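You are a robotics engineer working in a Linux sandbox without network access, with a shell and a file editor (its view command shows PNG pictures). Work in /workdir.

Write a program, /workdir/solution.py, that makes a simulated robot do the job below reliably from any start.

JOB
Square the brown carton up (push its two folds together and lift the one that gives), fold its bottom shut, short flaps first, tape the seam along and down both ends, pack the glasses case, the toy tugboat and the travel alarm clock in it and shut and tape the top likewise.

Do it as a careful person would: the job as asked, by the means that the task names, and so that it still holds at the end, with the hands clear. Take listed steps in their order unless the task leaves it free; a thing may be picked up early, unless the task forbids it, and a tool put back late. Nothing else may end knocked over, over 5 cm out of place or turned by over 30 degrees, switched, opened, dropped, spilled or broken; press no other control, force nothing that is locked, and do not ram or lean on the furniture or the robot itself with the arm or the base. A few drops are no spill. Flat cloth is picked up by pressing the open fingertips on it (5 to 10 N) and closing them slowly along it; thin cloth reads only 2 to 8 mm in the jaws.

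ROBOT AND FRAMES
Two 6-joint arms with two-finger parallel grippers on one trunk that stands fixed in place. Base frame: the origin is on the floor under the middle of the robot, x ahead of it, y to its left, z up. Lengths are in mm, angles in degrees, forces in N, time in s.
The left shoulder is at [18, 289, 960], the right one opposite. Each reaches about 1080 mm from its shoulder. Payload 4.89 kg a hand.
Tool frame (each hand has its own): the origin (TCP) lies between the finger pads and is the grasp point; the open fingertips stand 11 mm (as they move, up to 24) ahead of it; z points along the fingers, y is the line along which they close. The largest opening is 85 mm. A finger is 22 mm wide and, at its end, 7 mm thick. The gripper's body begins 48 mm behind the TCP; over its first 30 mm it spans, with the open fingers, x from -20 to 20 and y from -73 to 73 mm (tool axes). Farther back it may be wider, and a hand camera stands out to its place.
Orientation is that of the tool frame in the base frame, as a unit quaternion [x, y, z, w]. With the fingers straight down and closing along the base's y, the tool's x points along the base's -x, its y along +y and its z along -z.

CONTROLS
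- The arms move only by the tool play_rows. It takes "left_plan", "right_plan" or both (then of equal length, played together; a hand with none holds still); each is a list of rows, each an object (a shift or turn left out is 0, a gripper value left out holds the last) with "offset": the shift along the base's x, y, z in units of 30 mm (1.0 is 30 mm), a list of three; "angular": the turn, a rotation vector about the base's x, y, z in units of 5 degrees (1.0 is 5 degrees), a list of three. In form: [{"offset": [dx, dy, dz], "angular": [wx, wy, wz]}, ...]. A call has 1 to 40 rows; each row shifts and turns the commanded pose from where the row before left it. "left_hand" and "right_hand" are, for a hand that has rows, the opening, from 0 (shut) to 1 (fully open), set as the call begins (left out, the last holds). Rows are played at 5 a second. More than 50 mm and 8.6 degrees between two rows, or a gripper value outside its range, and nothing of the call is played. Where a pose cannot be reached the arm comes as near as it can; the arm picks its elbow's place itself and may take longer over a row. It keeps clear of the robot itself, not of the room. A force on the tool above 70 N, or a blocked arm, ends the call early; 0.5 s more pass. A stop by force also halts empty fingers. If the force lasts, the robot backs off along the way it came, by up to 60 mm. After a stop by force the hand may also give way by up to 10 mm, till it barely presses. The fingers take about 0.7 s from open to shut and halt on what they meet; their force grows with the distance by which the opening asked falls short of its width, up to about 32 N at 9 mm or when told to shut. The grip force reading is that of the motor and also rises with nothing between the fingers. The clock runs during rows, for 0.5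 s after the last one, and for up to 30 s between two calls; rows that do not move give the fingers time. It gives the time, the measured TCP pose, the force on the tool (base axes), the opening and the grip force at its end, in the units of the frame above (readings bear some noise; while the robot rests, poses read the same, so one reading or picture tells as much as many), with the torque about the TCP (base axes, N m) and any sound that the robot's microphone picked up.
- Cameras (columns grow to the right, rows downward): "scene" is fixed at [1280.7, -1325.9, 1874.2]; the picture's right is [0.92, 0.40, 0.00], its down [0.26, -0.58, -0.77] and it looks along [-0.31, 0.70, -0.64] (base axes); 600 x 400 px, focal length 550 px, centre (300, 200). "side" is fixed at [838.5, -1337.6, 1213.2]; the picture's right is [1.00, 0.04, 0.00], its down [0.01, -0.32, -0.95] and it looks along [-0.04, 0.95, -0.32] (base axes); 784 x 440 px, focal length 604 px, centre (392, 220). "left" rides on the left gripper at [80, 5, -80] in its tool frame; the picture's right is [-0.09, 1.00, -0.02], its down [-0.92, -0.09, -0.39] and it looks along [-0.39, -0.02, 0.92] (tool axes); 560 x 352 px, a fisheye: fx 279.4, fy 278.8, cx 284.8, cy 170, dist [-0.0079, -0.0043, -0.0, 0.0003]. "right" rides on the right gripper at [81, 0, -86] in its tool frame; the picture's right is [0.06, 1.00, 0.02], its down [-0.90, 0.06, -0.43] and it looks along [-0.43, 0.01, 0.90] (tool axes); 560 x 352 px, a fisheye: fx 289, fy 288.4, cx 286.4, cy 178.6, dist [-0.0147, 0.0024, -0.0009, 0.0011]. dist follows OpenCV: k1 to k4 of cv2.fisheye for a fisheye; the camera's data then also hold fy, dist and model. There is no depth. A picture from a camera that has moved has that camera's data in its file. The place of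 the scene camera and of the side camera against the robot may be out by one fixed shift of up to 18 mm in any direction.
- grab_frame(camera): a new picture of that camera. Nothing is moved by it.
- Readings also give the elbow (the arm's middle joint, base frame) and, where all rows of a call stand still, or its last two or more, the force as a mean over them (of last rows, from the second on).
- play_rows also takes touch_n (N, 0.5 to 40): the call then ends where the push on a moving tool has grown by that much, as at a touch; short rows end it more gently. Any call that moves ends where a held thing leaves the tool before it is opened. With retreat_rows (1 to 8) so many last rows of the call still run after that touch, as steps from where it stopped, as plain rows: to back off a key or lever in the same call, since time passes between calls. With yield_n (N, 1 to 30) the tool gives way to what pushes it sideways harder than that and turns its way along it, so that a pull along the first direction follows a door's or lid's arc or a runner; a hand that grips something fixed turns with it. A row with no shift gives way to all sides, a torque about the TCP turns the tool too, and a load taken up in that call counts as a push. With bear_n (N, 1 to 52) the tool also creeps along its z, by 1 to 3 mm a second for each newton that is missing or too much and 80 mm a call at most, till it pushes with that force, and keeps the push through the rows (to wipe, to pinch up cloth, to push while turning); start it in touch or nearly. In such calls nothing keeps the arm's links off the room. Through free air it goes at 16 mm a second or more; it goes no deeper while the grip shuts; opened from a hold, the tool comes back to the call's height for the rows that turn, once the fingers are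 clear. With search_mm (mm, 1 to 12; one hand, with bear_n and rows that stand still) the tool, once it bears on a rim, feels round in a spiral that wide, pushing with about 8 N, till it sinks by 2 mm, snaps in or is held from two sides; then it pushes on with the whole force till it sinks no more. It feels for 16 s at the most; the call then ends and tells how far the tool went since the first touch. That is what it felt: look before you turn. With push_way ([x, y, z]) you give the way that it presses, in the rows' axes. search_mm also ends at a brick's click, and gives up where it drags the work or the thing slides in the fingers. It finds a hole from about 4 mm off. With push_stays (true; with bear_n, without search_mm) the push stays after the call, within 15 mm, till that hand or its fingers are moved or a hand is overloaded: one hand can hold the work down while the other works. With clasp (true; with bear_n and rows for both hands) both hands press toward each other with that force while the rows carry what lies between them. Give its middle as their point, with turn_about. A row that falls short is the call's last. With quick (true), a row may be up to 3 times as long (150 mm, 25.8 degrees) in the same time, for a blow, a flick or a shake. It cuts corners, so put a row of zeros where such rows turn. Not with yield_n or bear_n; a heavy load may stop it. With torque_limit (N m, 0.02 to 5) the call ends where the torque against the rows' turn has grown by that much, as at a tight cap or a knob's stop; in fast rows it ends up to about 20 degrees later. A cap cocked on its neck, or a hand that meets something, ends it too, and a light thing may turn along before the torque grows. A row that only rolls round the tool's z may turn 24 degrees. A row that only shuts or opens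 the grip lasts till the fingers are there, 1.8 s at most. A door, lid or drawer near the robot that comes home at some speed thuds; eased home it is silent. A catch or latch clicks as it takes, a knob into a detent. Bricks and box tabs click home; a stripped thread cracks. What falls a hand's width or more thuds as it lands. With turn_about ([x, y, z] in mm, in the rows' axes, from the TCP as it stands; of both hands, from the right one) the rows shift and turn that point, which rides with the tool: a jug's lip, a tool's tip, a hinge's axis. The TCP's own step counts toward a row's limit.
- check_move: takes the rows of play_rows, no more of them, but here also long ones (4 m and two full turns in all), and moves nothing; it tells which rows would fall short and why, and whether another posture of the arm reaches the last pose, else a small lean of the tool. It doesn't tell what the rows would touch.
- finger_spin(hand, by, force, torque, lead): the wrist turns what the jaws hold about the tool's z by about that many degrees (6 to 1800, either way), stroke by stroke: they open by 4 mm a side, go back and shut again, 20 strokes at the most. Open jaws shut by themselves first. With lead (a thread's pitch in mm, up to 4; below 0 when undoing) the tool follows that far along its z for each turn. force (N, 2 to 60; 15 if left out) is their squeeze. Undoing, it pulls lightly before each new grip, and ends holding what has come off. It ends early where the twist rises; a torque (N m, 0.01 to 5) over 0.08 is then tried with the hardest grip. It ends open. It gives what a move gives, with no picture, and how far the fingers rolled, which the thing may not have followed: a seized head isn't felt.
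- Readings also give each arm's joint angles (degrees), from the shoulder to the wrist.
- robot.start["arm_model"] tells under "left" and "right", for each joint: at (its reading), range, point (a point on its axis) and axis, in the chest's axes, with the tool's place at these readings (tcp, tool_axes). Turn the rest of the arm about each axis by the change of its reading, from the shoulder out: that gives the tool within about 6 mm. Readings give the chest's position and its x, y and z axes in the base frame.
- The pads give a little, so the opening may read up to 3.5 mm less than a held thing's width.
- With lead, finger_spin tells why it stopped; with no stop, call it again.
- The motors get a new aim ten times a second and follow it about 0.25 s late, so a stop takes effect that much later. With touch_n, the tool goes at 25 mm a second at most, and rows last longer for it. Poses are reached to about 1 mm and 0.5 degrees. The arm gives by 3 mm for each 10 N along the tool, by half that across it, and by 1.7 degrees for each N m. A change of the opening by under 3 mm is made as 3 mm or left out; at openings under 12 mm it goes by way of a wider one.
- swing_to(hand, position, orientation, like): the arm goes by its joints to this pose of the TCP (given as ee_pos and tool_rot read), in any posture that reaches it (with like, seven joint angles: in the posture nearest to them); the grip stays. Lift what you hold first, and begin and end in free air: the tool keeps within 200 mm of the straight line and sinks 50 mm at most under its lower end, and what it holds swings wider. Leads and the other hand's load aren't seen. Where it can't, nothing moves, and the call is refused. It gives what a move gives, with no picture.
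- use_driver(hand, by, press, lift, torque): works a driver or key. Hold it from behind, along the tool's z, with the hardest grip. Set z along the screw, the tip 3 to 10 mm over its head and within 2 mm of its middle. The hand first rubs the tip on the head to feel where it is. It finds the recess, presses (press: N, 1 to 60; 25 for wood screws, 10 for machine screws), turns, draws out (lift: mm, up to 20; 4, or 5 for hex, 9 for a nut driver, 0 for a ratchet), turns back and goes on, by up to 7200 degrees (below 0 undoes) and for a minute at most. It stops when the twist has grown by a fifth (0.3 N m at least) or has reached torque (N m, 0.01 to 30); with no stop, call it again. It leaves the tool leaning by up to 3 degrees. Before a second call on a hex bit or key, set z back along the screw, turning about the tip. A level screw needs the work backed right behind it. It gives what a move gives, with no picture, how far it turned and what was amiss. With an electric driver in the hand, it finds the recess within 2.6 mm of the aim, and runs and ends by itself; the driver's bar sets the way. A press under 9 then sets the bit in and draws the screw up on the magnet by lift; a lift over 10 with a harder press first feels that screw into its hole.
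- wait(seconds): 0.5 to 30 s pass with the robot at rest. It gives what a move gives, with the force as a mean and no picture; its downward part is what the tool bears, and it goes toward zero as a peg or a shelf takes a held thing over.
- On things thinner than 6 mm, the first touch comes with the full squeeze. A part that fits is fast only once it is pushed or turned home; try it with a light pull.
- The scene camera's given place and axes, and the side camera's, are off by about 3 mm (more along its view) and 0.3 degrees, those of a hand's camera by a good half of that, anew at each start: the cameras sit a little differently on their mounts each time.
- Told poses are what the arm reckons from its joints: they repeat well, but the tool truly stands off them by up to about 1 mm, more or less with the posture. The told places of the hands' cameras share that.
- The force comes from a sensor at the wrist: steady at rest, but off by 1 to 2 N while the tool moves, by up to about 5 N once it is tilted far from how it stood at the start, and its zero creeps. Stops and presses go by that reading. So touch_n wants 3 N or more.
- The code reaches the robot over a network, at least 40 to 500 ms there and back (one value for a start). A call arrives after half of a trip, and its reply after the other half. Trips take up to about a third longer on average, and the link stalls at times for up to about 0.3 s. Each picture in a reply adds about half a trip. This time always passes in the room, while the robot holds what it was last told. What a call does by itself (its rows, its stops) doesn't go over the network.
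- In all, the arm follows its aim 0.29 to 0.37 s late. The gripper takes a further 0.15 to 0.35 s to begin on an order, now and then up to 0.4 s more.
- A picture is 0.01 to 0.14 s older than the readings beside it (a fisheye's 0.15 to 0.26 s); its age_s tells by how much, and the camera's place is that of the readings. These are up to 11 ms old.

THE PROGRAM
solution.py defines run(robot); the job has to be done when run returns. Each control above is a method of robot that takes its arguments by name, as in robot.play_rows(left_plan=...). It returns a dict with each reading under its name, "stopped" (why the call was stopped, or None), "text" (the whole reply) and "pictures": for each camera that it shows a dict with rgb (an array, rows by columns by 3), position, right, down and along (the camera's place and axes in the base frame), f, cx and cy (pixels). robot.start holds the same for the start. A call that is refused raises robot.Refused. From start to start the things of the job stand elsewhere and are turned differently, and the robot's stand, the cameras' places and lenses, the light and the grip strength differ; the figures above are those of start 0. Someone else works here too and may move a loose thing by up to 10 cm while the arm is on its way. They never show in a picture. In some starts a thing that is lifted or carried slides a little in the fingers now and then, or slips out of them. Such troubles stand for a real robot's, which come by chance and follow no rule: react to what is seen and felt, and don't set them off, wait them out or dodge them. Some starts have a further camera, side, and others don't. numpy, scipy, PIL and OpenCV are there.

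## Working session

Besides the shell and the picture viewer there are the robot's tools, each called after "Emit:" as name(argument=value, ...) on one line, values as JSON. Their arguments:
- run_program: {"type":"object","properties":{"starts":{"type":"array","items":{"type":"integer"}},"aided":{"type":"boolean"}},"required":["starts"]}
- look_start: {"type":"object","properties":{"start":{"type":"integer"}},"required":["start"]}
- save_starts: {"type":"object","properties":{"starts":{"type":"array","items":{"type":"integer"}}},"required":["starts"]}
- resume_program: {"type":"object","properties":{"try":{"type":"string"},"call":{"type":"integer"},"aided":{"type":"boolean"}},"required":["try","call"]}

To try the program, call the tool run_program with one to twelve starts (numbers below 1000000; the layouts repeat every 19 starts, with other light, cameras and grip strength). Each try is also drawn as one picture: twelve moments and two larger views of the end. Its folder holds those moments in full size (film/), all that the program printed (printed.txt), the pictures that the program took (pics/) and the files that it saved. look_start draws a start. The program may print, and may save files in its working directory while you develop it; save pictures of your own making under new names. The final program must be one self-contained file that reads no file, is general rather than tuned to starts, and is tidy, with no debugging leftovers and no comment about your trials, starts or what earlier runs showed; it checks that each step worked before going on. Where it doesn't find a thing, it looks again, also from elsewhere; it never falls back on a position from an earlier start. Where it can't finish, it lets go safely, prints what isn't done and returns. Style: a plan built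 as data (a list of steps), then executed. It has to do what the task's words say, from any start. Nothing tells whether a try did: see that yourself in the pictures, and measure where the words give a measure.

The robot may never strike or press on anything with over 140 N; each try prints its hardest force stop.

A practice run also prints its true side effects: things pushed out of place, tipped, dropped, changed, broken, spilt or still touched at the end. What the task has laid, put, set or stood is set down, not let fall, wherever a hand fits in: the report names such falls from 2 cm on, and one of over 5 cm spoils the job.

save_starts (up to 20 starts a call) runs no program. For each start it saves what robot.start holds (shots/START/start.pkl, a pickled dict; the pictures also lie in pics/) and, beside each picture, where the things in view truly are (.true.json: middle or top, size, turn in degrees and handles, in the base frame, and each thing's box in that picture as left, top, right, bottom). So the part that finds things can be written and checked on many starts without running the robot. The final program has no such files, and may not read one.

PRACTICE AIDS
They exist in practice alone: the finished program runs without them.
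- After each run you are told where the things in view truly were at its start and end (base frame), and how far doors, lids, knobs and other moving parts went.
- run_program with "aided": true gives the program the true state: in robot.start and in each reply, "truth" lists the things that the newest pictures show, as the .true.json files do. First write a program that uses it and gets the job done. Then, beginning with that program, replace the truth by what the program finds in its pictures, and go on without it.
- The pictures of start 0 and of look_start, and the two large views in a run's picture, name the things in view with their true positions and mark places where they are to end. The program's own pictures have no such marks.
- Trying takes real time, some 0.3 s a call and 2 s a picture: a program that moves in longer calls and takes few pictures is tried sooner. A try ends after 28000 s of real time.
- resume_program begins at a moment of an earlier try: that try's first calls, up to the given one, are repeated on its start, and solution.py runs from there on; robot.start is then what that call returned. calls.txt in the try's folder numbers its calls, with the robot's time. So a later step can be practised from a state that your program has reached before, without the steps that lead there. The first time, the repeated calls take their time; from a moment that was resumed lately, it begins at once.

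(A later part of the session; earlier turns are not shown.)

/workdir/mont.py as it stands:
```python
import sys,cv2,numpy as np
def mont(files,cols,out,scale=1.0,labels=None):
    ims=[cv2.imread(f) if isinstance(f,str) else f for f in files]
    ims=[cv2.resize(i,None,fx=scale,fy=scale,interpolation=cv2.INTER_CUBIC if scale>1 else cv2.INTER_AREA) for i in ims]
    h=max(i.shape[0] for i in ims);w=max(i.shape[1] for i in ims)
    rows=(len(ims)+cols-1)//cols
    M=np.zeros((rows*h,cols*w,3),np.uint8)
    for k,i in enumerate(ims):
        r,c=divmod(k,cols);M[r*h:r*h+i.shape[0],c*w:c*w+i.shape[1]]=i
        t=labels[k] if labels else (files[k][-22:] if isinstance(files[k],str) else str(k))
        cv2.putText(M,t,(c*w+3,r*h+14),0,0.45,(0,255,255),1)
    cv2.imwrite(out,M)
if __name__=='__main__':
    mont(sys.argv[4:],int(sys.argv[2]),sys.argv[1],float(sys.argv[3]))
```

View /workdir/tmp/a.png

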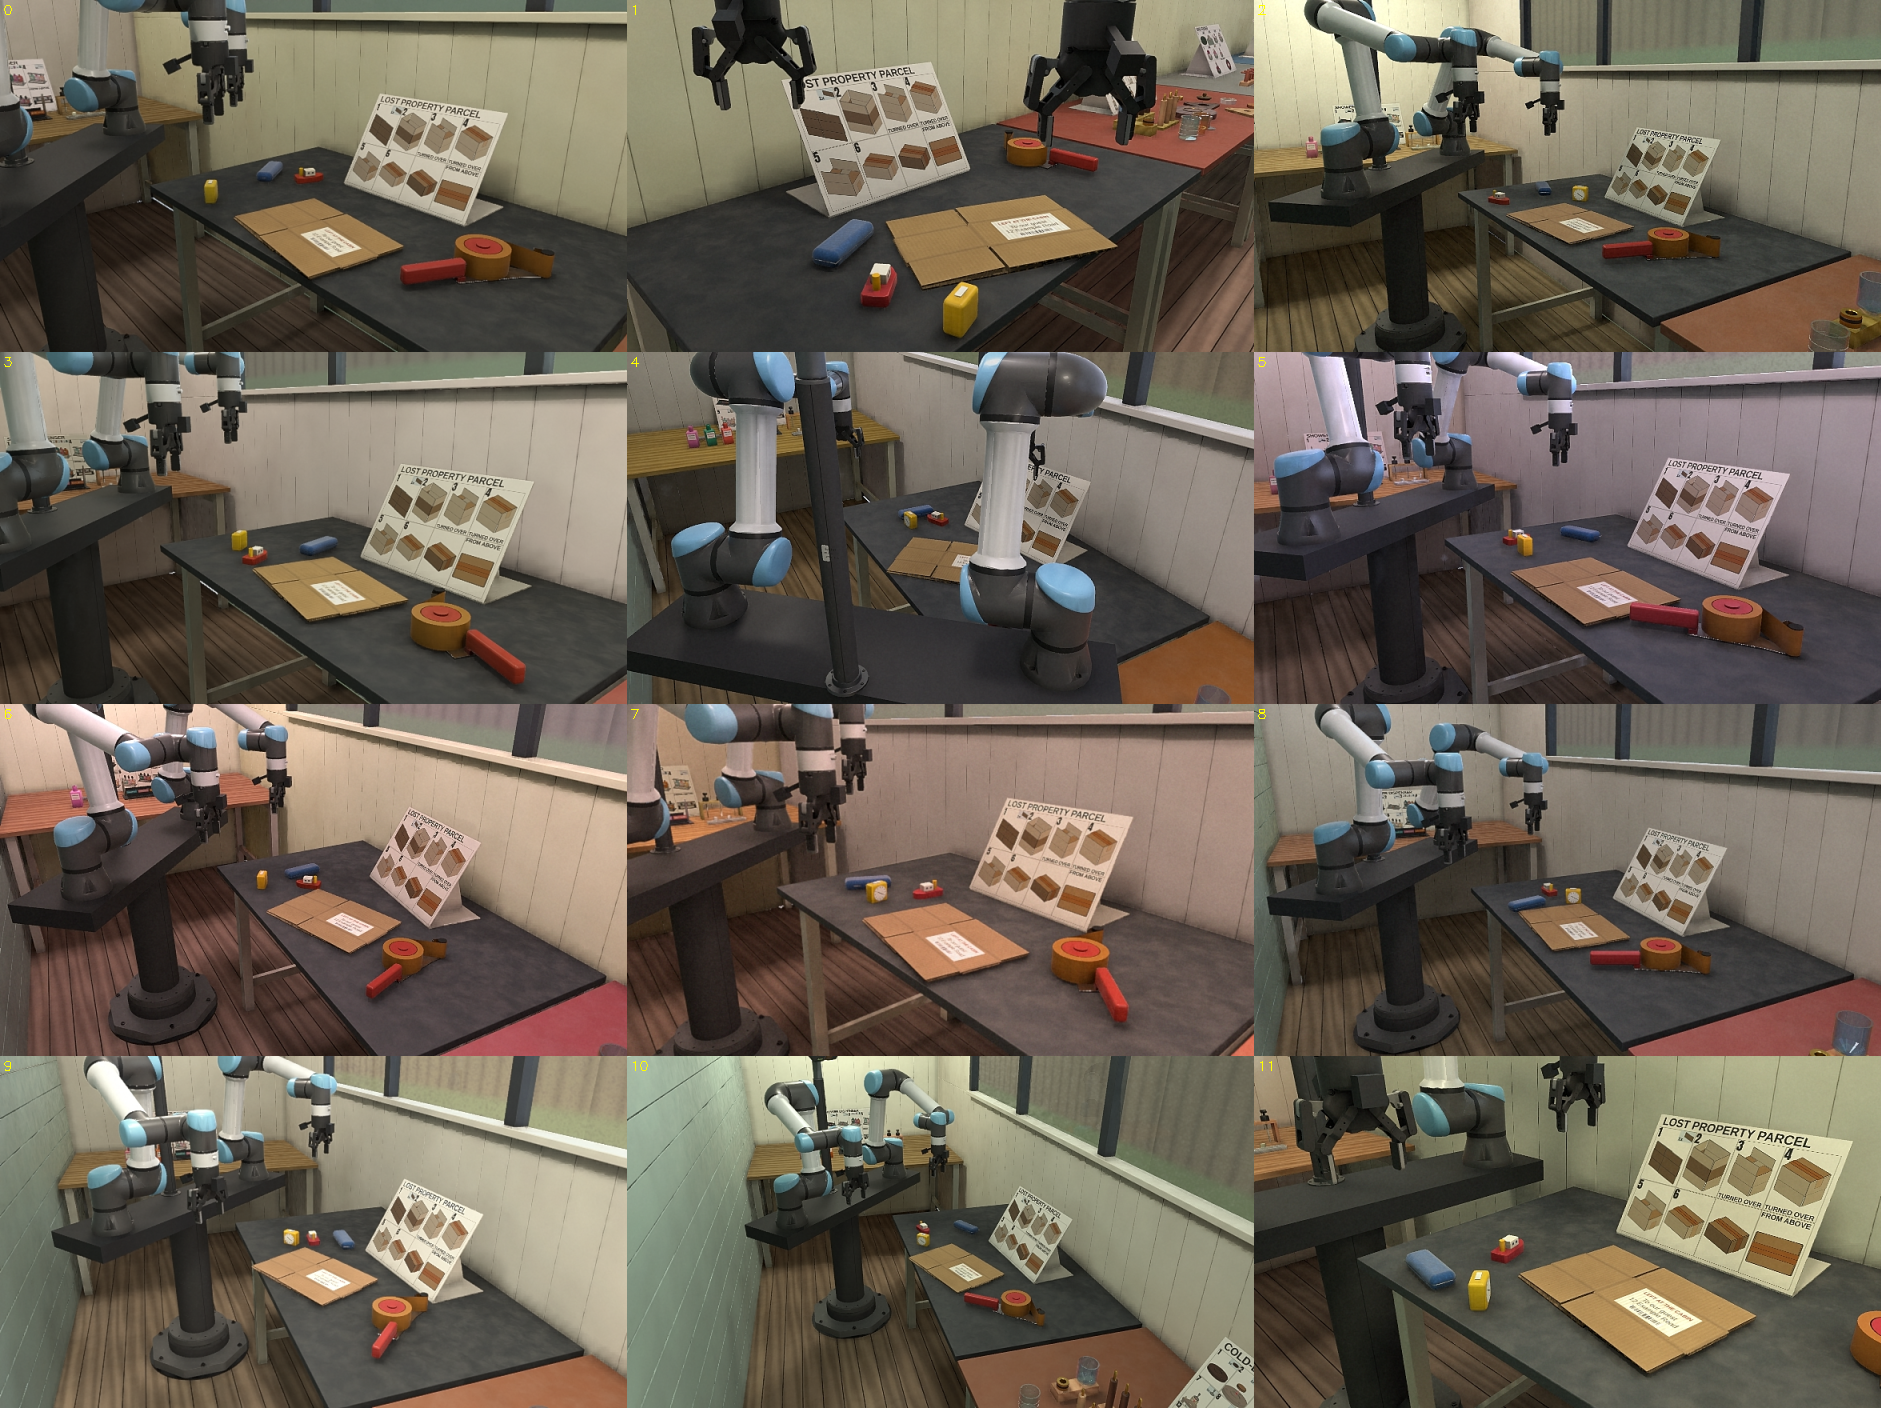

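View /workdir/tmp/b.png

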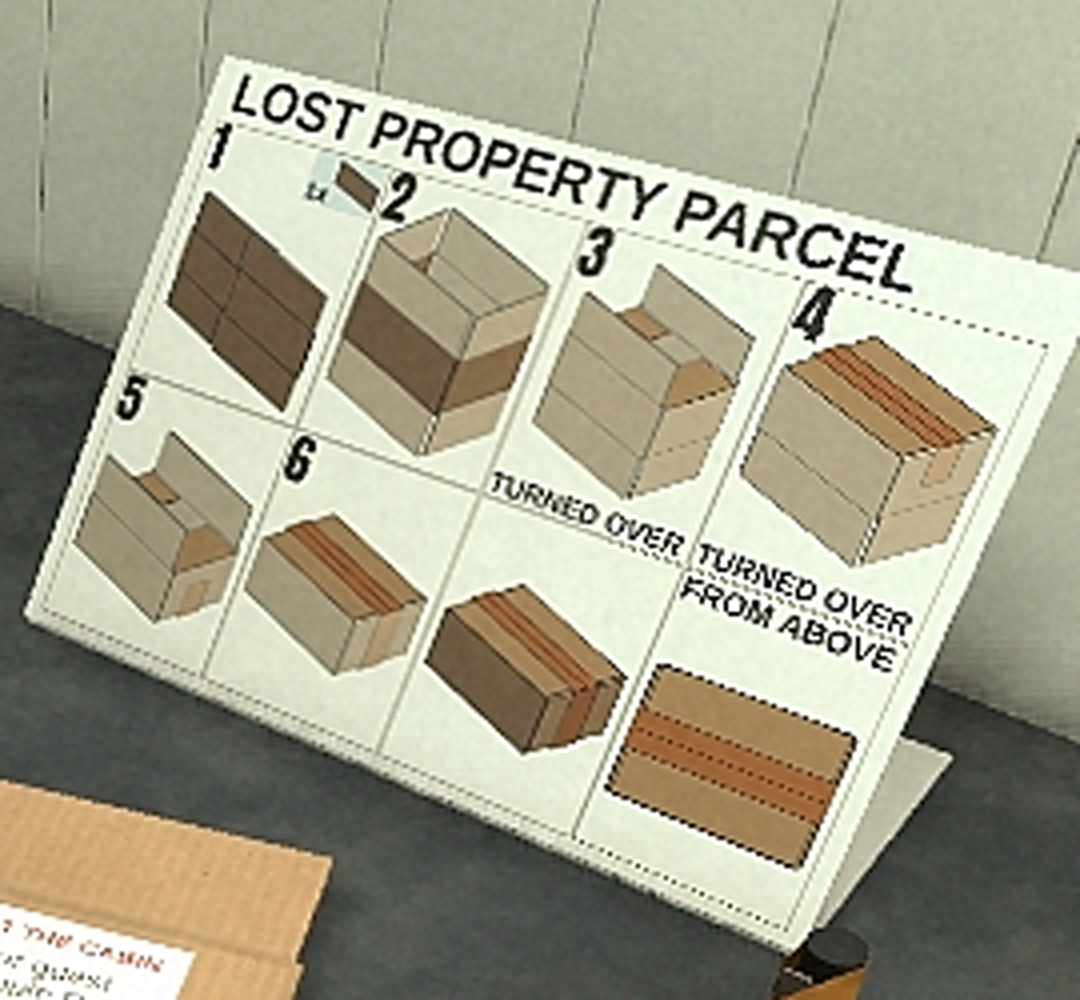

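```bash
cd /workdir; mkdir -p dev; cat > dev/lib0.py <<'E'
import math, json, pickle
import numpy as np
import cv2
from scipy.spatial.transform import Rotation as Rot

def unit(v):
    v=np.asarray(v,float); return v/np.linalg.norm(v)
def rot(axis,deg):
    return Rot.from_rotvec(unit(axis)*math.radians(deg)).as_matrix()
def tool(z,x):
    z=unit(z); x=np.asarray(x,float); x=unit(x-z*(x@z)); return np.column_stack([x,np.cross(z,x),z])
def tool_zy(z,y):
    z=unit(z); y=np.asarray(y,float); y=unit(y-z*(y@z)); return np.column_stack([np.cross(y,z),y,z])
UP=np.array([0,0,1.])
class Bot:
    def __init__(s,robot):
        s.r=robot; s.last=robot.start; s.n=0; s.shots=[]
    def pos(s,h): return np.array(s.last[h+'_ee_pos'],float)
    def R(s,h): return Rot.from_quat(s.last[h+'_tool_rot']).as_matrix()
    def F(s,h): return np.array(s.last[h+'_contact_force'],float)
    def rows(s,p0,R0,way):
        out=[]
        for p,R in way:
            out.append({'offset':list((p-p0)/30.),'angular':list(np.degrees(Rot.from_matrix(R@R0.T).as_rotvec())/5.)})
            p0,R0=p,R
        return out
    def line(s,p0,R0,p1,R1,n):
        rv=Rot.from_matrix(R1@R0.T).as_rotvec()
        return [(p0+(p1-p0)*k/n,Rot.from_rotvec(rv*k/n).as_matrix()@R0) for k in range(1,n+1)]
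    def go(s,step=40,turn=8,hold=0,grip={},tag='',**kw):
        T={h:kw.pop(h) for h in ('left','right') if h in kw}
        T={h:(v if isinstance(v,list) else [v]) for h,v in T.items()}
        cur={h:(s.pos(h),s.R(h)) for h in T}; ways={h:[] for h in T}; st=dict(cur)
        for i in range(len(next(iter(T.values())))):
            n=1
            for h in T:
                p,R=T[h][i]; p=np.asarray(p,float); R=cur[h][1] if R is None else R
                n=max(n,math.ceil(np.linalg.norm(p-cur[h][0])/step),math.ceil(np.degrees(Rot.from_matrix(R@cur[h][1].T).magnitude())/turn))
            for h in T:
                p,R=T[h][i]; p=np.asarray(p,float); R=cur[h][1] if R is None else R
                ways[h]+=s.line(*cur[h],p,R,n); cur[h]=(p,R)
        rows={h:s.rows(*st[h],ways[h]+[cur[h]]*hold) for h in T}
        N=len(next(iter(rows.values())))
        for a in range(0,N,40):
            args={h+'_plan':rows[h][a:a+40] for h in T}
            args.update({h+'_hand':g for h,g in grip.items()})
            s.last=s.r.play_rows(**args,**kw)
            if s.last['stopped']: break
        s.say(tag,T)
        return s.last['stopped']
    def say(s,tag,hands=('left','right')):
        L=s.last
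        print(tag,'t=%.1f'%L['time'],' | '.join('%s p%s F%s M%s o%.1f'%(h[0],L[h+'_ee_pos'],L[h+'_contact_force'],L[h+'_moment'],L[h+'_opening']) for h in hands),L['stopped'] or '')
    def grip(s,n=2,**g):
        s.last=s.r.play_rows(**{h+'_plan':[{}]*n for h in g},**{h+'_hand':v for h,v in g.items()}); s.say('grip',g)
    def swing(s,h,p,R,like=None):
        kw={} if like is None else {'like':like}
        s.last=s.r.swing_to(hand=h,position=[float(v) for v in p],orientation=[float(v) for v in Rot.from_matrix(R).as_quat()],**kw); s.say('swing',[h])
    def shot(s,cam):
        r=s.r.grab_frame(camera=cam); s.shots.append(r); return r
    def truth(s,r=None):
        t=(r or s.last).get('truth'); 
        if isinstance(t,dict): t=t.get('things',t)
        return {x['name']:x for x in t or []}
E
cat > dev/e1.py <<'E'
def run(robot):
    b=Bot(robot); T=b.truth(); print(robot.start.get('truth'))
    g=T['red tape gun']; c=np.array(g['centre']); a=math.radians(g['yaw']); u=np.array([math.cos(a),math.sin(a),0]); v=np.cross(UP,u)
    CAM=np.array([81,0,-86.]); AL=np.array([-0.43,0.01,0.90])
    def look(target,d,dist,xh):
        # camera looks along d at target
        Rc=tool(d,xh); R=Rc@rot([0,1,0],25.5)
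        p=target-unit(d)*dist-R@CAM
        return p,R
    first=True
    for tg,d,dist in [(c,[0,0,-1],300),(c+u*80,[0,0,-1],190),(c+u*110,[0.4,0,-1],170),(c+u*110,[0,0.5,-1],170),(c+u*110,[0,-0.5,-1],170),(c+u*110,[0.9,0,-1],200),(c+u*110,[0.7,-0.7,-0.8],200),(c-u*50,[0,0,-1],200),(c-u*50,[0.6,0,-1],200),(c+u*110,[-0.4,0,-1],190)]:
        p,R=look(tg,d,dist,[-1,0,0])
        print(p)
        b.go(right=(p,R),hold=2)
        if first: print(b.last['text']); print(b.last.keys(), b.last['pictures'].keys())
        r=b.shot('right')
        if first: print(r['text']); print(r.keys())
        first=False
E
cat dev/lib0.py dev/e1.py > solution.py
```

```text
(no output)
```

Emit:
run_program(starts=[4], aided=true)

```text
start 4: the program ran to its end; ended at 24 s after 20 calls; force stops 0; side effects: none; picture: runs/002_start4/film.png
truly, at the start (base frame, mm): brown carton middle [577.0, -6.0, 718.0], turned -94.0 degrees; glasses case middle [895.0, 138.0, 732.0], turned -50.0 degrees; brown carton inside top [535.0, -3.0, 794.0], turned -94.0 degrees; toy tugboat middle [861.0, 45.0, 738.0], turned 64.0 degrees; travel alarm clock middle [800.0, 132.0, 743.0], turned -133.0 degrees; leaflet middle [807.0, -292.0, 848.0], turned -126.0 degrees; brown carton back top flap middle [652.0, -161.0, 727.0], turned to 0.0 degrees (shut 90.0, open 0.0); brown carton back wall middle [566.0, -155.0, 727.0], turned to 178.0 degrees (shut 90.0, open 0.0); brown carton back bottom flap middle [480.0, -149.0, 727.0], turned to 0.0 degrees (shut 90.0, open 0.0); brown carton front top flap middle [663.0, -12.0, 718.0], turned to 0.0 degrees (shut 90.0, open 0.0); red tape gun middle [358.0, -361.0, 745.0], turned -52.0 degrees; brown carton left top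 flap middle [661.0, 23.0, 724.0], turned to 0.0 degrees (shut 90.0, open 0.0); brown carton left wall middle [579.0, 29.0, 724.0], turned to 2.0 degrees (shut 90.0, open 0.0); brown carton front bottom flap middle [490.0, 0.0, 718.0], turned to 0.0 degrees (shut 90.0, open 0.0)
truly, at the end (base frame, mm): brown carton middle [577.0, -6.0, 718.0], turned -94.0 degrees; glasses case middle [895.0, 138.0, 732.0], turned -50.0 degrees; brown carton inside top [535.0, -3.0, 794.0], turned -94.0 degrees; toy tugboat middle [861.0, 45.0, 738.0], turned 64.0 degrees; travel alarm clock middle [800.0, 132.0, 743.0], turned -133.0 degrees; red tape gun middle [358.0, -361.0, 745.0], turned -52.0 degrees; brown carton right bottom flap middle [481.0, -184.0, 720.0], turned to -0.0 degrees (shut 90.0, open 0.0); brown carton right wall middle [563.0, -190.0, 720.0], turned to 2.0 degrees (shut 90.0, open 0.0); brown carton back bottom flap middle [480.0, -149.0, 727.0], turned to 0.0 degrees (shut 90.0, open 0.0); brown carton back wall middle [566.0, -155.0, 727.0], turned to 178.0 degrees (shut 90.0, open 0.0); brown carton back top flap middle [652.0, -161.0, 727.0], turned to 0.0 degrees (shut 90.0, open 0.0); leaflet middle [807.0, -292.0, 848.0], turned -126.0 degrees; brown carton left top flap middle [661.0, 23.0, 724.0], turned to 0.0 degrees (shut 90.0, open 0.0); brown carton left wall middle [579.0, 29.0, 724.0], turned to 2.0 degrees (shut 90.0, open 0.0)
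truly, parts that move: brown carton back top flap turns from 90 (shut) to 0 (open) degrees: 0 at the start, 0 to 0 on the way, 0 at the end; brown carton back wall turns from 90 (shut) to 0 (open) degrees: 178 at the start, 178 to 178 on the way, 178 at the end; brown carton back bottom flap turns from 90 (shut) to 0 (open) degrees: 0 at the start, 0 to 0 on the way, 0 at the end; brown carton front top flap turns from 90 (shut) to 0 (open) degrees: 0 at the start, 0 to 0 on the way, 0 at the end; brown carton left top flap turns from 90 (shut) to 0 (open) degrees: 0 at the start, 0 to 0 on the way, 0 at the end; brown carton left wall turns from 90 (shut) to 0 (open) degrees: 2 at the start, 2 to 2 on the way, 2 at the end; brown carton front bottom flap turns from 90 (shut) to 0 (open) degrees: 0 at the start, 0 to 0 on the way, 0 at the end; brown carton right bottom flap turns from 90 (shut) to 0 (open) degrees: -0 at the start, -0 to -0 on the way, -0 at the end

time: 2.7
left_ee_pos: [686.5, 326.2, 1023.8]
left_tool_rot: [0.0, 1.0, 0.0, 0.0]
left_contact_force: [0.4, -0.4, 0.1]
left_mean force: [0.33, -0.34, -0.02]
left_moment: [0.1, 0.06, 0.01]
left_opening: 85.1
left_gripper_force: 0.0
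left_joint angles: [-3.7, 19.1, 0.0, 85.0, 104.1, 90.0, -3.7]
left_elbow: [199.0, 422.0, 1362.1]
right_ee_pos: [394.2, -360.8, 932.5]
right_tool_rot: [0.001, 0.976, 0.001, -0.22]
right_contact_force: [1.4, 1.0, -0.4]
right_mean force: [1.02, 0.87, -0.48]
right_moment: [-0.14, 0.22, 0.06]
right_opening: 85.1
right_gripper_force: 0.1
right_joint angles: [-10.0, -1.6, 0.0, 120.8, 94.1, 94.2, -8.9]
right_elbow: [50.1, -411.0, 1385.1]
right joints allow a turn about the tool's z of: [180.0, -160.0]
chest position: [0.0, 0.0, 960.1]
chest axes: [[1.0, 0.0, 0.0], [0.0, 1.0, 0.0], [0.0, 0.0, 1.0]]
dict_keys(['stopped', 'text', 'time', 'left_ee_pos', 'left_tool_rot', 'left_contact_force', 'left_mean force', 'left_moment', 'left_opening', 'left_gripper_force', 'left_joint angles', 'left_elbow', 'right_ee_pos', 'right_tool_rot', 'right_contact_force', 'right_mean force', 'right_moment', 'right_opening', 'right_gripper_force', 'right_joint angles', 'right_elbow', "right joints allow a turn about the tool's z of", 'chest position', 'chest axes', 'truth', 'pictures']) dict_keys([])
taken
dict_keys(['stopped', 'text', 'taken', 'truth', 'pictures'])
[ 443.33837173 -424.04086029  822.5062667 ]
 t=4.7 r p[442.9, -424.0, 822.4] F[1.3, 0.9, 0.0] M[-0.14, 0.19, 0.07] o85.1 
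[ 437.86997365 -447.6811829   811.79502927]
 t=6.5 r p[438.9, -447.8, 812.4] F[0.2, 0.4, -0.1] M[-0.05, 0.04, 0.0] o85.1 
[ 461.80821599 -473.39876719  796.43516859]
 t=8.8 r p[461.9, -473.1, 796.0] F[-1.4, 1.5, 0.6] M[-0.23, -0.18, 0.0] o85.1 
[ 461.80821599 -421.9635986   796.43516859]
 t=11.4 r p[462.0, -421.9, 796.7] F[2.2, -0.8, -1.3] M[-0.01, 0.36, -0.15] o85.1 
[ 394.00626257 -447.6811829   834.18279166]
 t=14.0 r p[393.5, -447.8, 834.5] F[-0.8, -0.7, -0.2] M[0.1, -0.12, 0.02] o85.1 
[ 407.73473319 -386.48651766  814.93676027]
 t=16.5 r p[407.8, -386.7, 815.1] F[0.7, -2.6, -1.7] M[0.09, 0.06, 0.0] o85.1 
[ 363.30237994 -321.59946232  832.5062667 ]
 t=19.1 r p[362.7, -321.5, 832.0] F[1.3, 0.7, -0.4] M[-0.12, 0.21, 0.05] o85.1 
[ 313.13834472 -321.59946232  838.60181742]
 t=21.1 r p[313.6, -321.3, 839.1] F[-0.2, -0.3, -0.2] M[0.05, -0.04, -0.01] o85.1 
[ 488.01236975 -447.6811829   803.56096097]
 t=23.8 r p[488.1, -448.7, 803.1] F[0.6, 1.3, -0.5] M[-0.17, 0.15, 0.14] o85.1
```

```bash
cd /workdir; ls -R runs/002_start4 | head -70; cat runs/002_start4/calls.txt | head -8 | cut -c1-300;  python3 mont.py tmp/a.png 3 1.15 $(ls runs/002_start4/pics/*right.png | tail -n 10 | head -9)
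```

```text
runs/002_start4:
calls.txt
film
film.png
pics
printed.txt
solution.py

runs/002_start4/film:
00_0s.png
01_0s.png
02_7s.png
03_7s.png
04_7s.png
05_14s.png
06_14s.png
07_19s.png
08_19s.png
09_19s.png
10_24s.png
11_24s.png

runs/002_start4/pics:
000_left.json
000_left.png
000_right.json
000_right.png
000_scene.json
000_scene.png
000_side.json
000_side.png
002_right.json
002_right.png
004_right.json
004_right.png
007_right.json
007_right.png
009_right.json
009_right.png
011_right.json
011_right.png
014_right.json
014_right.png
016_right.json
016_right.png
019_right.json
019_right.png
021_right.json
021_right.png
023_right.json
023_right.png
1 2.7 s play_rows
2 2.8 s grab_frame
3 4.7 s play_rows
4 4.8 s grab_frame
5 6.5 s play_rows
6 6.6 s grab_frame
7 8.8 s play_rows
8 8.9 s grab_frame
```

View /workdir/tmp/a.png

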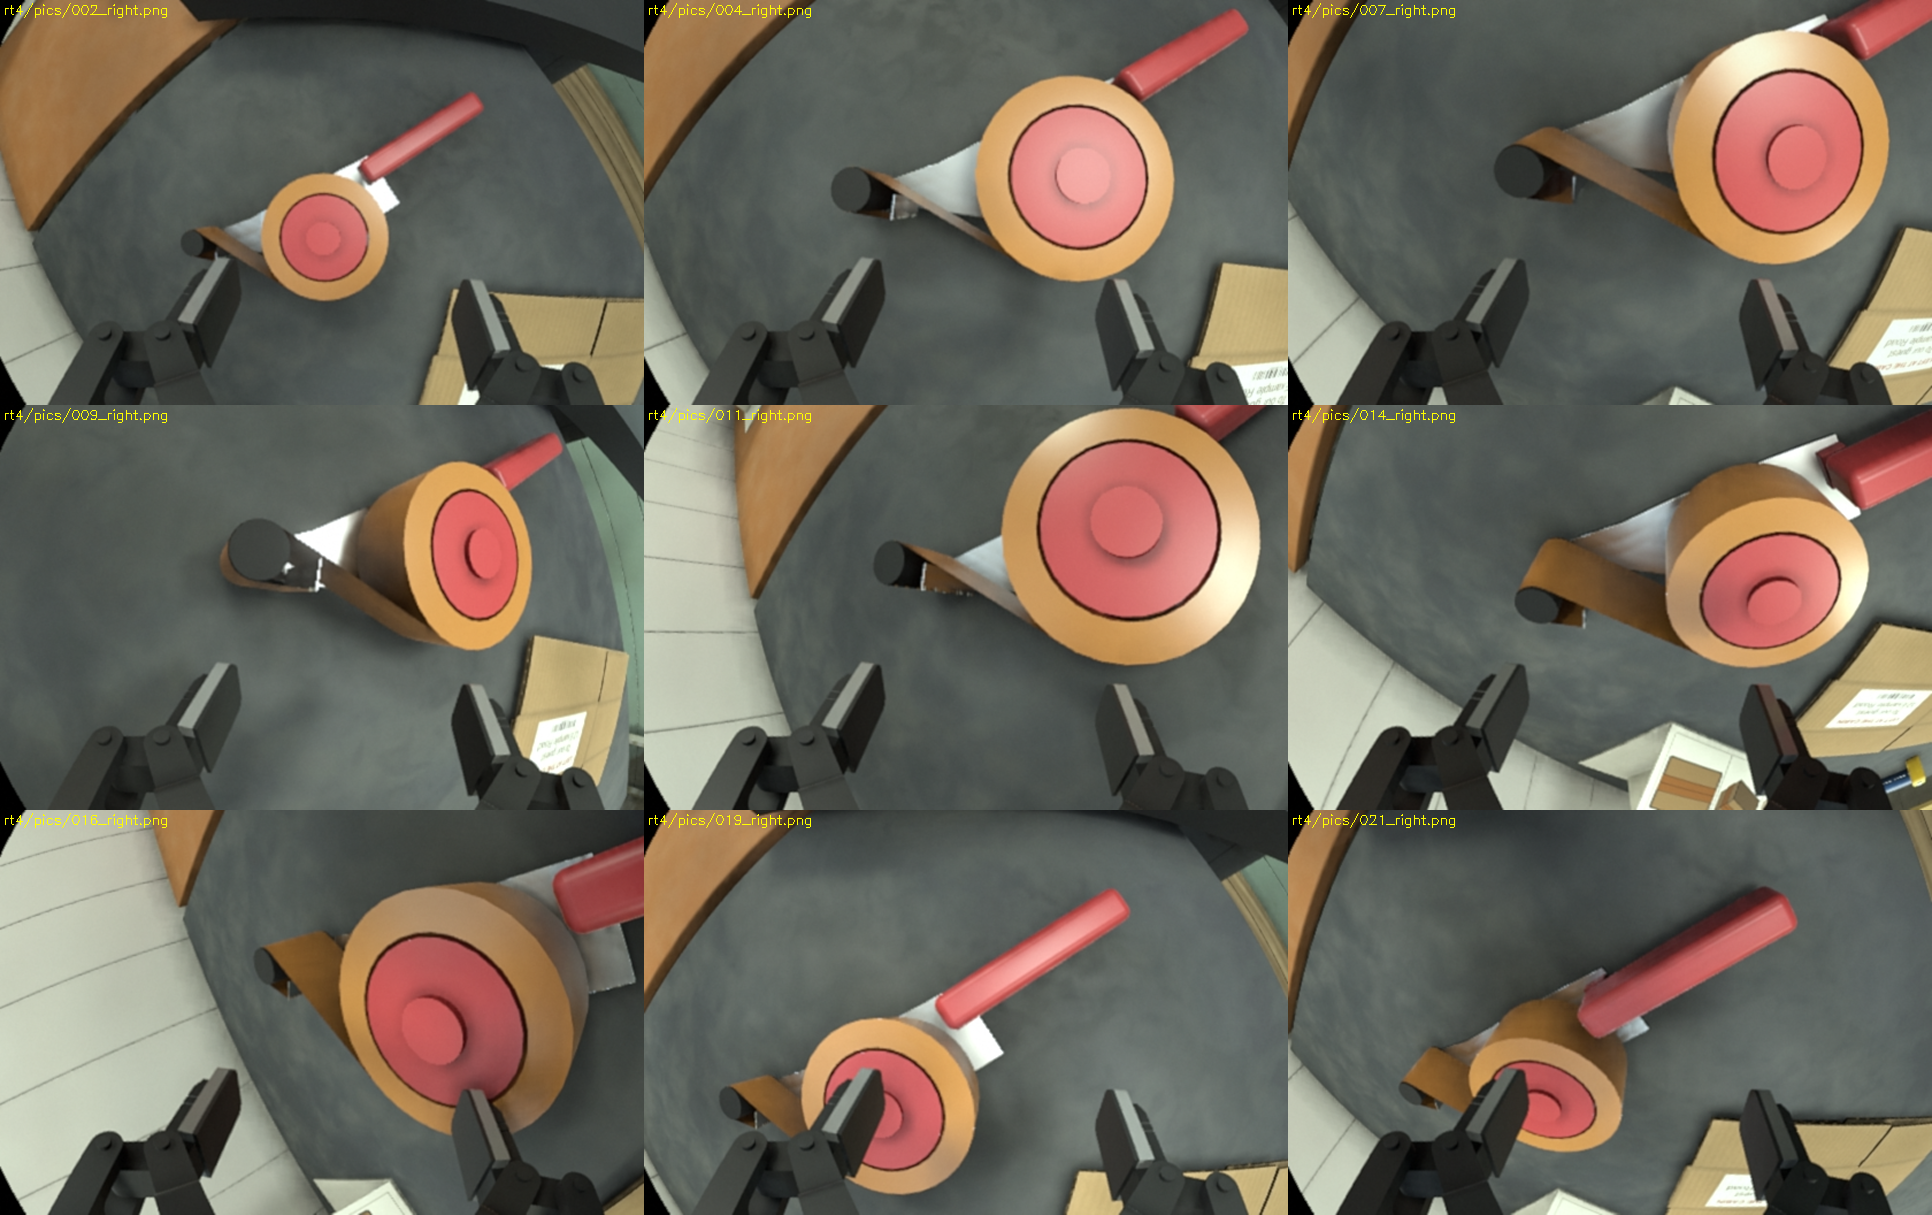

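View /workdir/runs/002_start4/film.png

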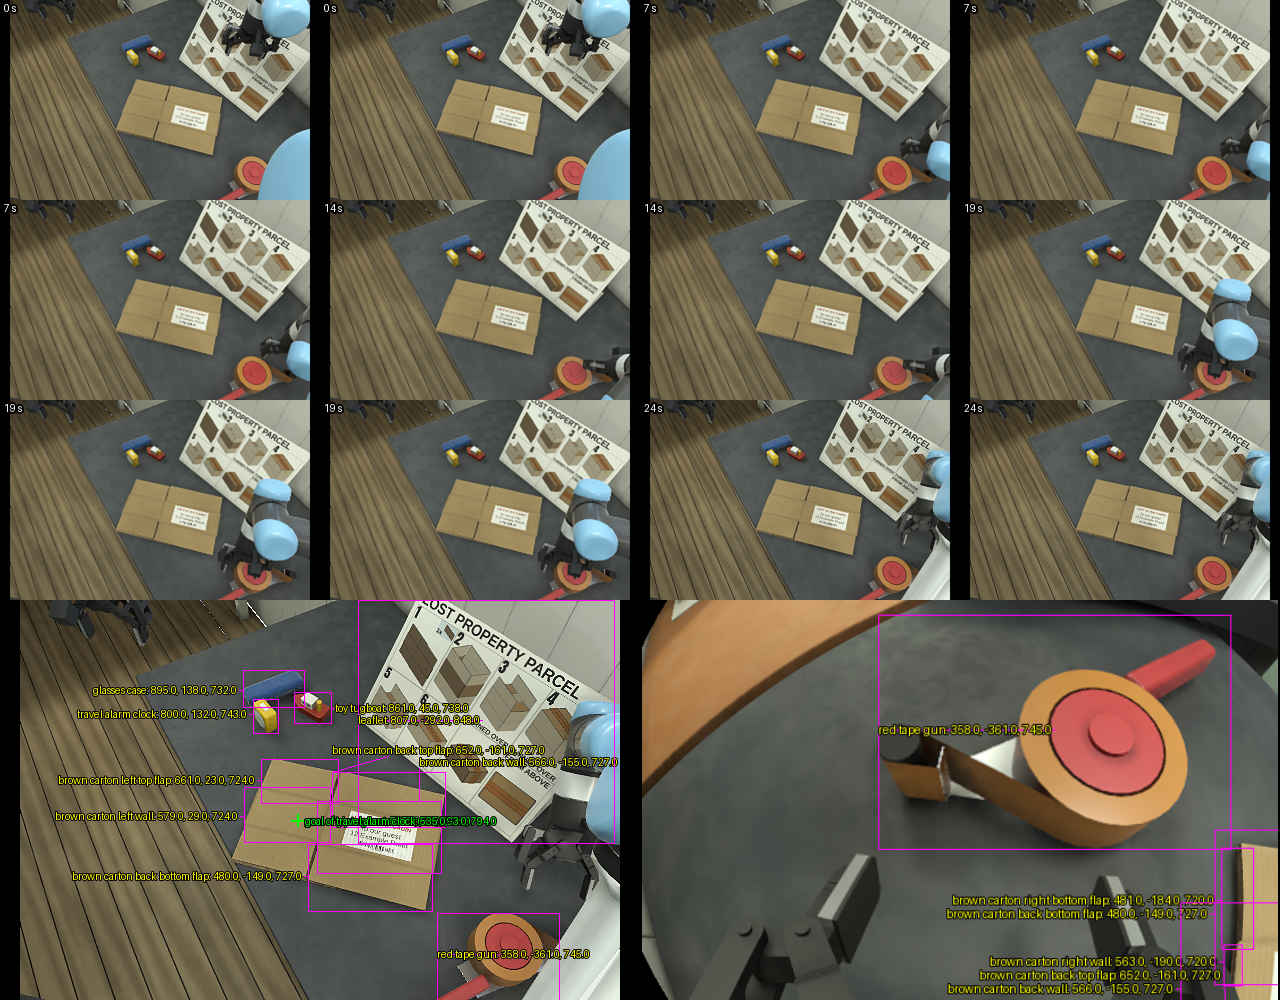

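```bash
cd /workdir
python3 -c "
import cv2
from mont import mont
P='runs/002_start4/pics/%03d_right.png'
ims=[]
for n,(x,y) in [(4,(200,170)),(7,(220,150)),(9,(240,135)),(11,(240,140)),(14,(230,160)),(23,(230,170))]:
    im=cv2.imread(P%n); ims.append(im[max(0,y-60):y+60,x-70:x+70])
mont(ims,3,'tmp/a.png',4.3)
"
```

```text
(no output)
```

View /workdir/tmp/a.png

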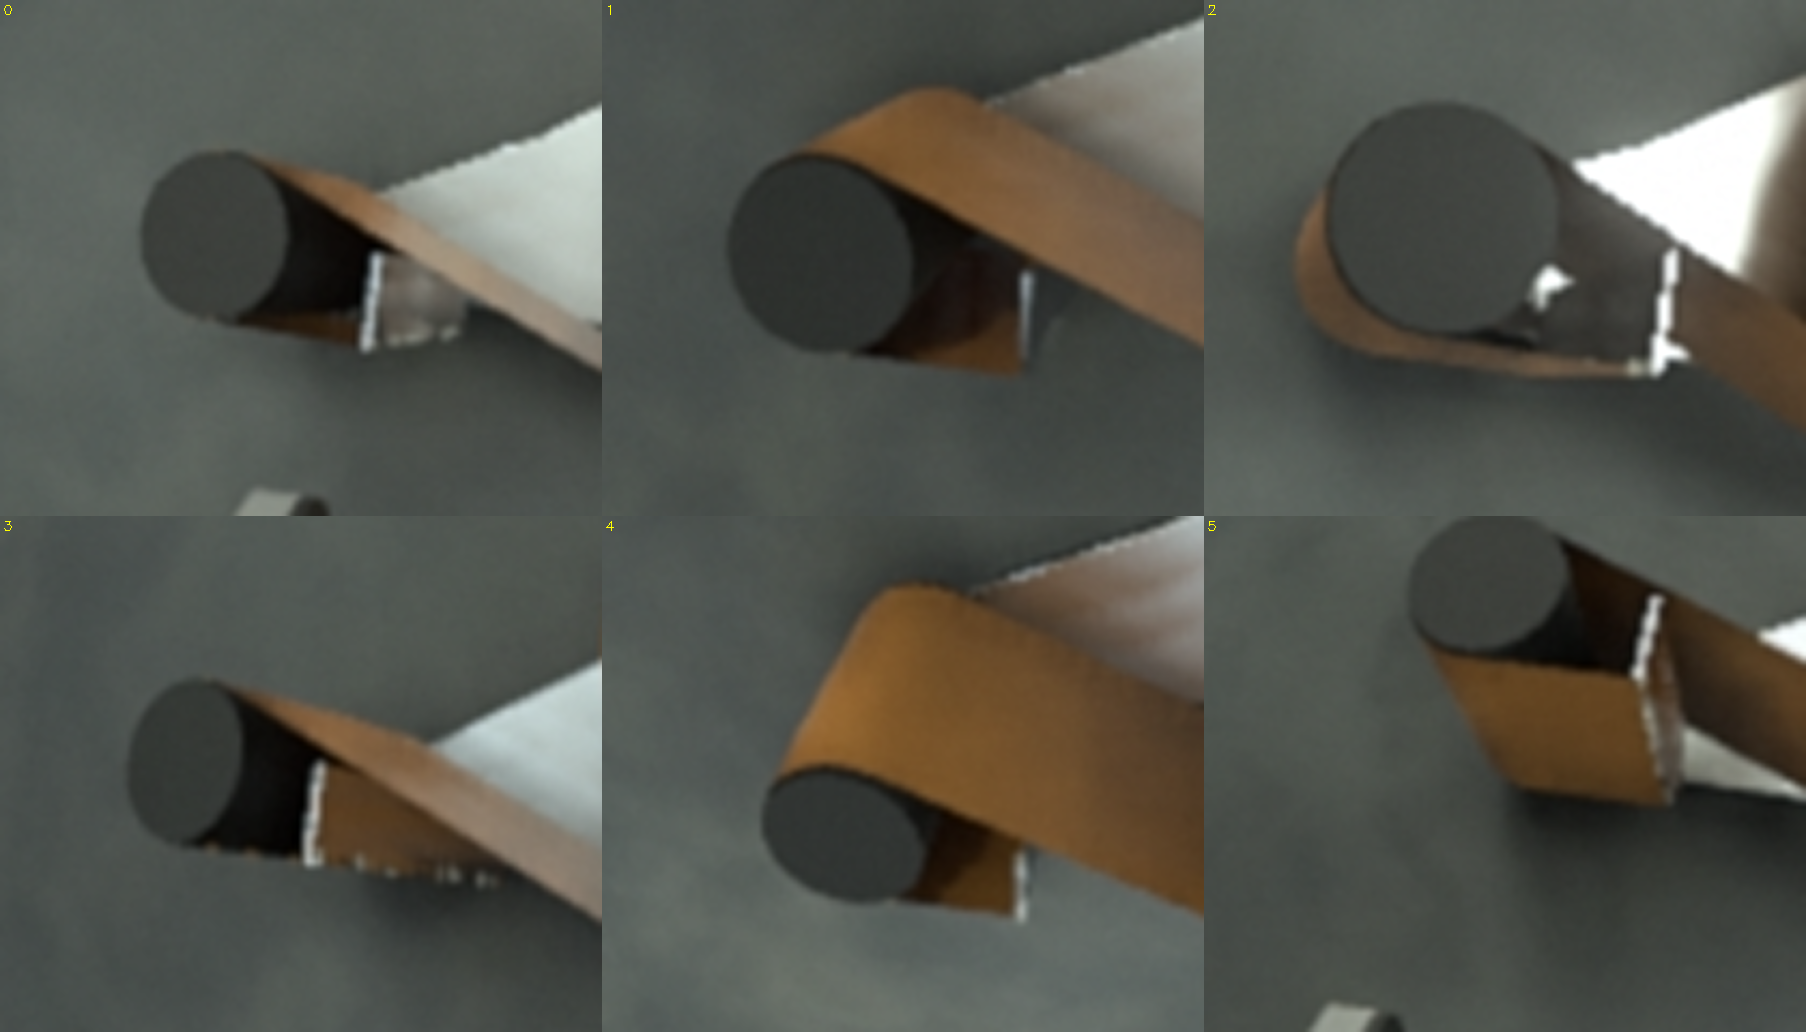

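```bash
cd /workdir; cat > cam.py <<'E'
import numpy as np, cv2, json
def load(path):
    c=json.load(open(path.replace('.png','.json'))); c={k:(np.array(v) if isinstance(v,list) else v) for k,v in c.items()}
    c['rgb']=cv2.imread(path)[:,:,::-1].copy(); return c
def project(c,P):
    d=np.asarray(P,float)-c['position']; x,y,z=d@c['right'],d@c['down'],d@c['along']
    if c.get('model')=='fisheye':
        r=np.hypot(x,y)+1e-9; th=np.arctan2(r,z); k=c['dist']; t=th*(1+k[0]*th**2+k[1]*th**4+k[2]*th**6+k[3]*th**8)
        return np.stack([c['cx']+c['f']*t*x/r,c['cy']+c['fy']*t*y/r],-1)
    return np.stack([c['cx']+c['f']*x/z,c['cy']+c['f']*y/z],-1)
def ray(c,uv):
    uv=np.asarray(uv,float); a=(uv[...,0]-c['cx'])/c['f']; b=(uv[...,1]-c['cy'])/c.get('fy',c['f'])
    if c.get('model')=='fisheye':
        t=np.hypot(a,b)+1e-9; th=t.copy(); k=c['dist']
        for _ in range(8): th=t/(1+k[0]*th**2+k[1]*th**4+k[2]*th**6+k[3]*th**8)
        a,b,z=np.sin(th)*a/t,np.sin(th)*b/t,np.cos(th)
    else: z=np.ones_like(a)
    d=a[...,None]*c['right']+b[...,None]*c['down']+z[...,None]*c['along']
    return d/np.linalg.norm(d,axis=-1,keepdims=True)
def onz(c,uv,z):
    d=ray(c,uv); return c['position']+d*((z-c['position'][2])/d[...,2])[...,None]
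def ortho(c,o,u,v,ur,vr,s=1.0,grid=0):
    U,V=np.meshgrid(np.arange(ur[0],ur[1],1/s),np.arange(vr[1],vr[0],-1/s))
    P=np.asarray(o)+U[...,None]*u+V[...,None]*v
    m=project(c,P).astype(np.float32)-0.5
    im=cv2.remap(np.ascontiguousarray(c['rgb'][:,:,::-1]),m[...,0],m[...,1],cv2.INTER_CUBIC)
    if grid:
        ov=im.copy()
        for a in range(int(np.ceil(ur[0]/grid)*grid),int(ur[1]),grid):
            x=int((a-ur[0])*s); cv2.line(ov,(x,0),(x,9999),(255,255,0),1); cv2.putText(im,str(a),(x+2,im.shape[0]-4),0,0.35,(0,255,255),1);cv2.putText(ov,str(a),(x+2,im.shape[0]-4),0,0.35,(0,255,255),1)
        for a in range(int(np.ceil(vr[0]/grid)*grid),int(vr[1]),grid):
            y=int((vr[1]-a)*s); cv2.line(ov,(0,y),(9999,y),(255,255,0),1); cv2.putText(im,str(a),(2,y-2),0,0.35,(0,255,255),1);cv2.putText(ov,str(a),(2,y-2),0,0.35,(0,255,255),1)
        im=cv2.addWeighted(im,0.75,ov,0.25,0)
    return im
E
python3 -c "
from cam import *
from mont import mont
P='runs/002_start4/pics/%03d_right.png'
a=np.radians(-52);u=np.array([np.cos(a),np.sin(a),0]);v=np.array([-u[1],u[0],0])
ims=[ortho(load(P%n),[358,-361,z],u,v,(-170,170),(-80,80),2.8,10) for n,z in [(4,771),(19,763),(4,718),(19,718)]]
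mont(ims,2,'tmp/a.png')
ims=[ortho(load(P%n),[358,-361,771],u,v,(90,170),(-50,30),6,10) for n in [4,7,9,11,14,23]]
mont(ims,3,'tmp/b.png')
"
```

```text
(no output)
```

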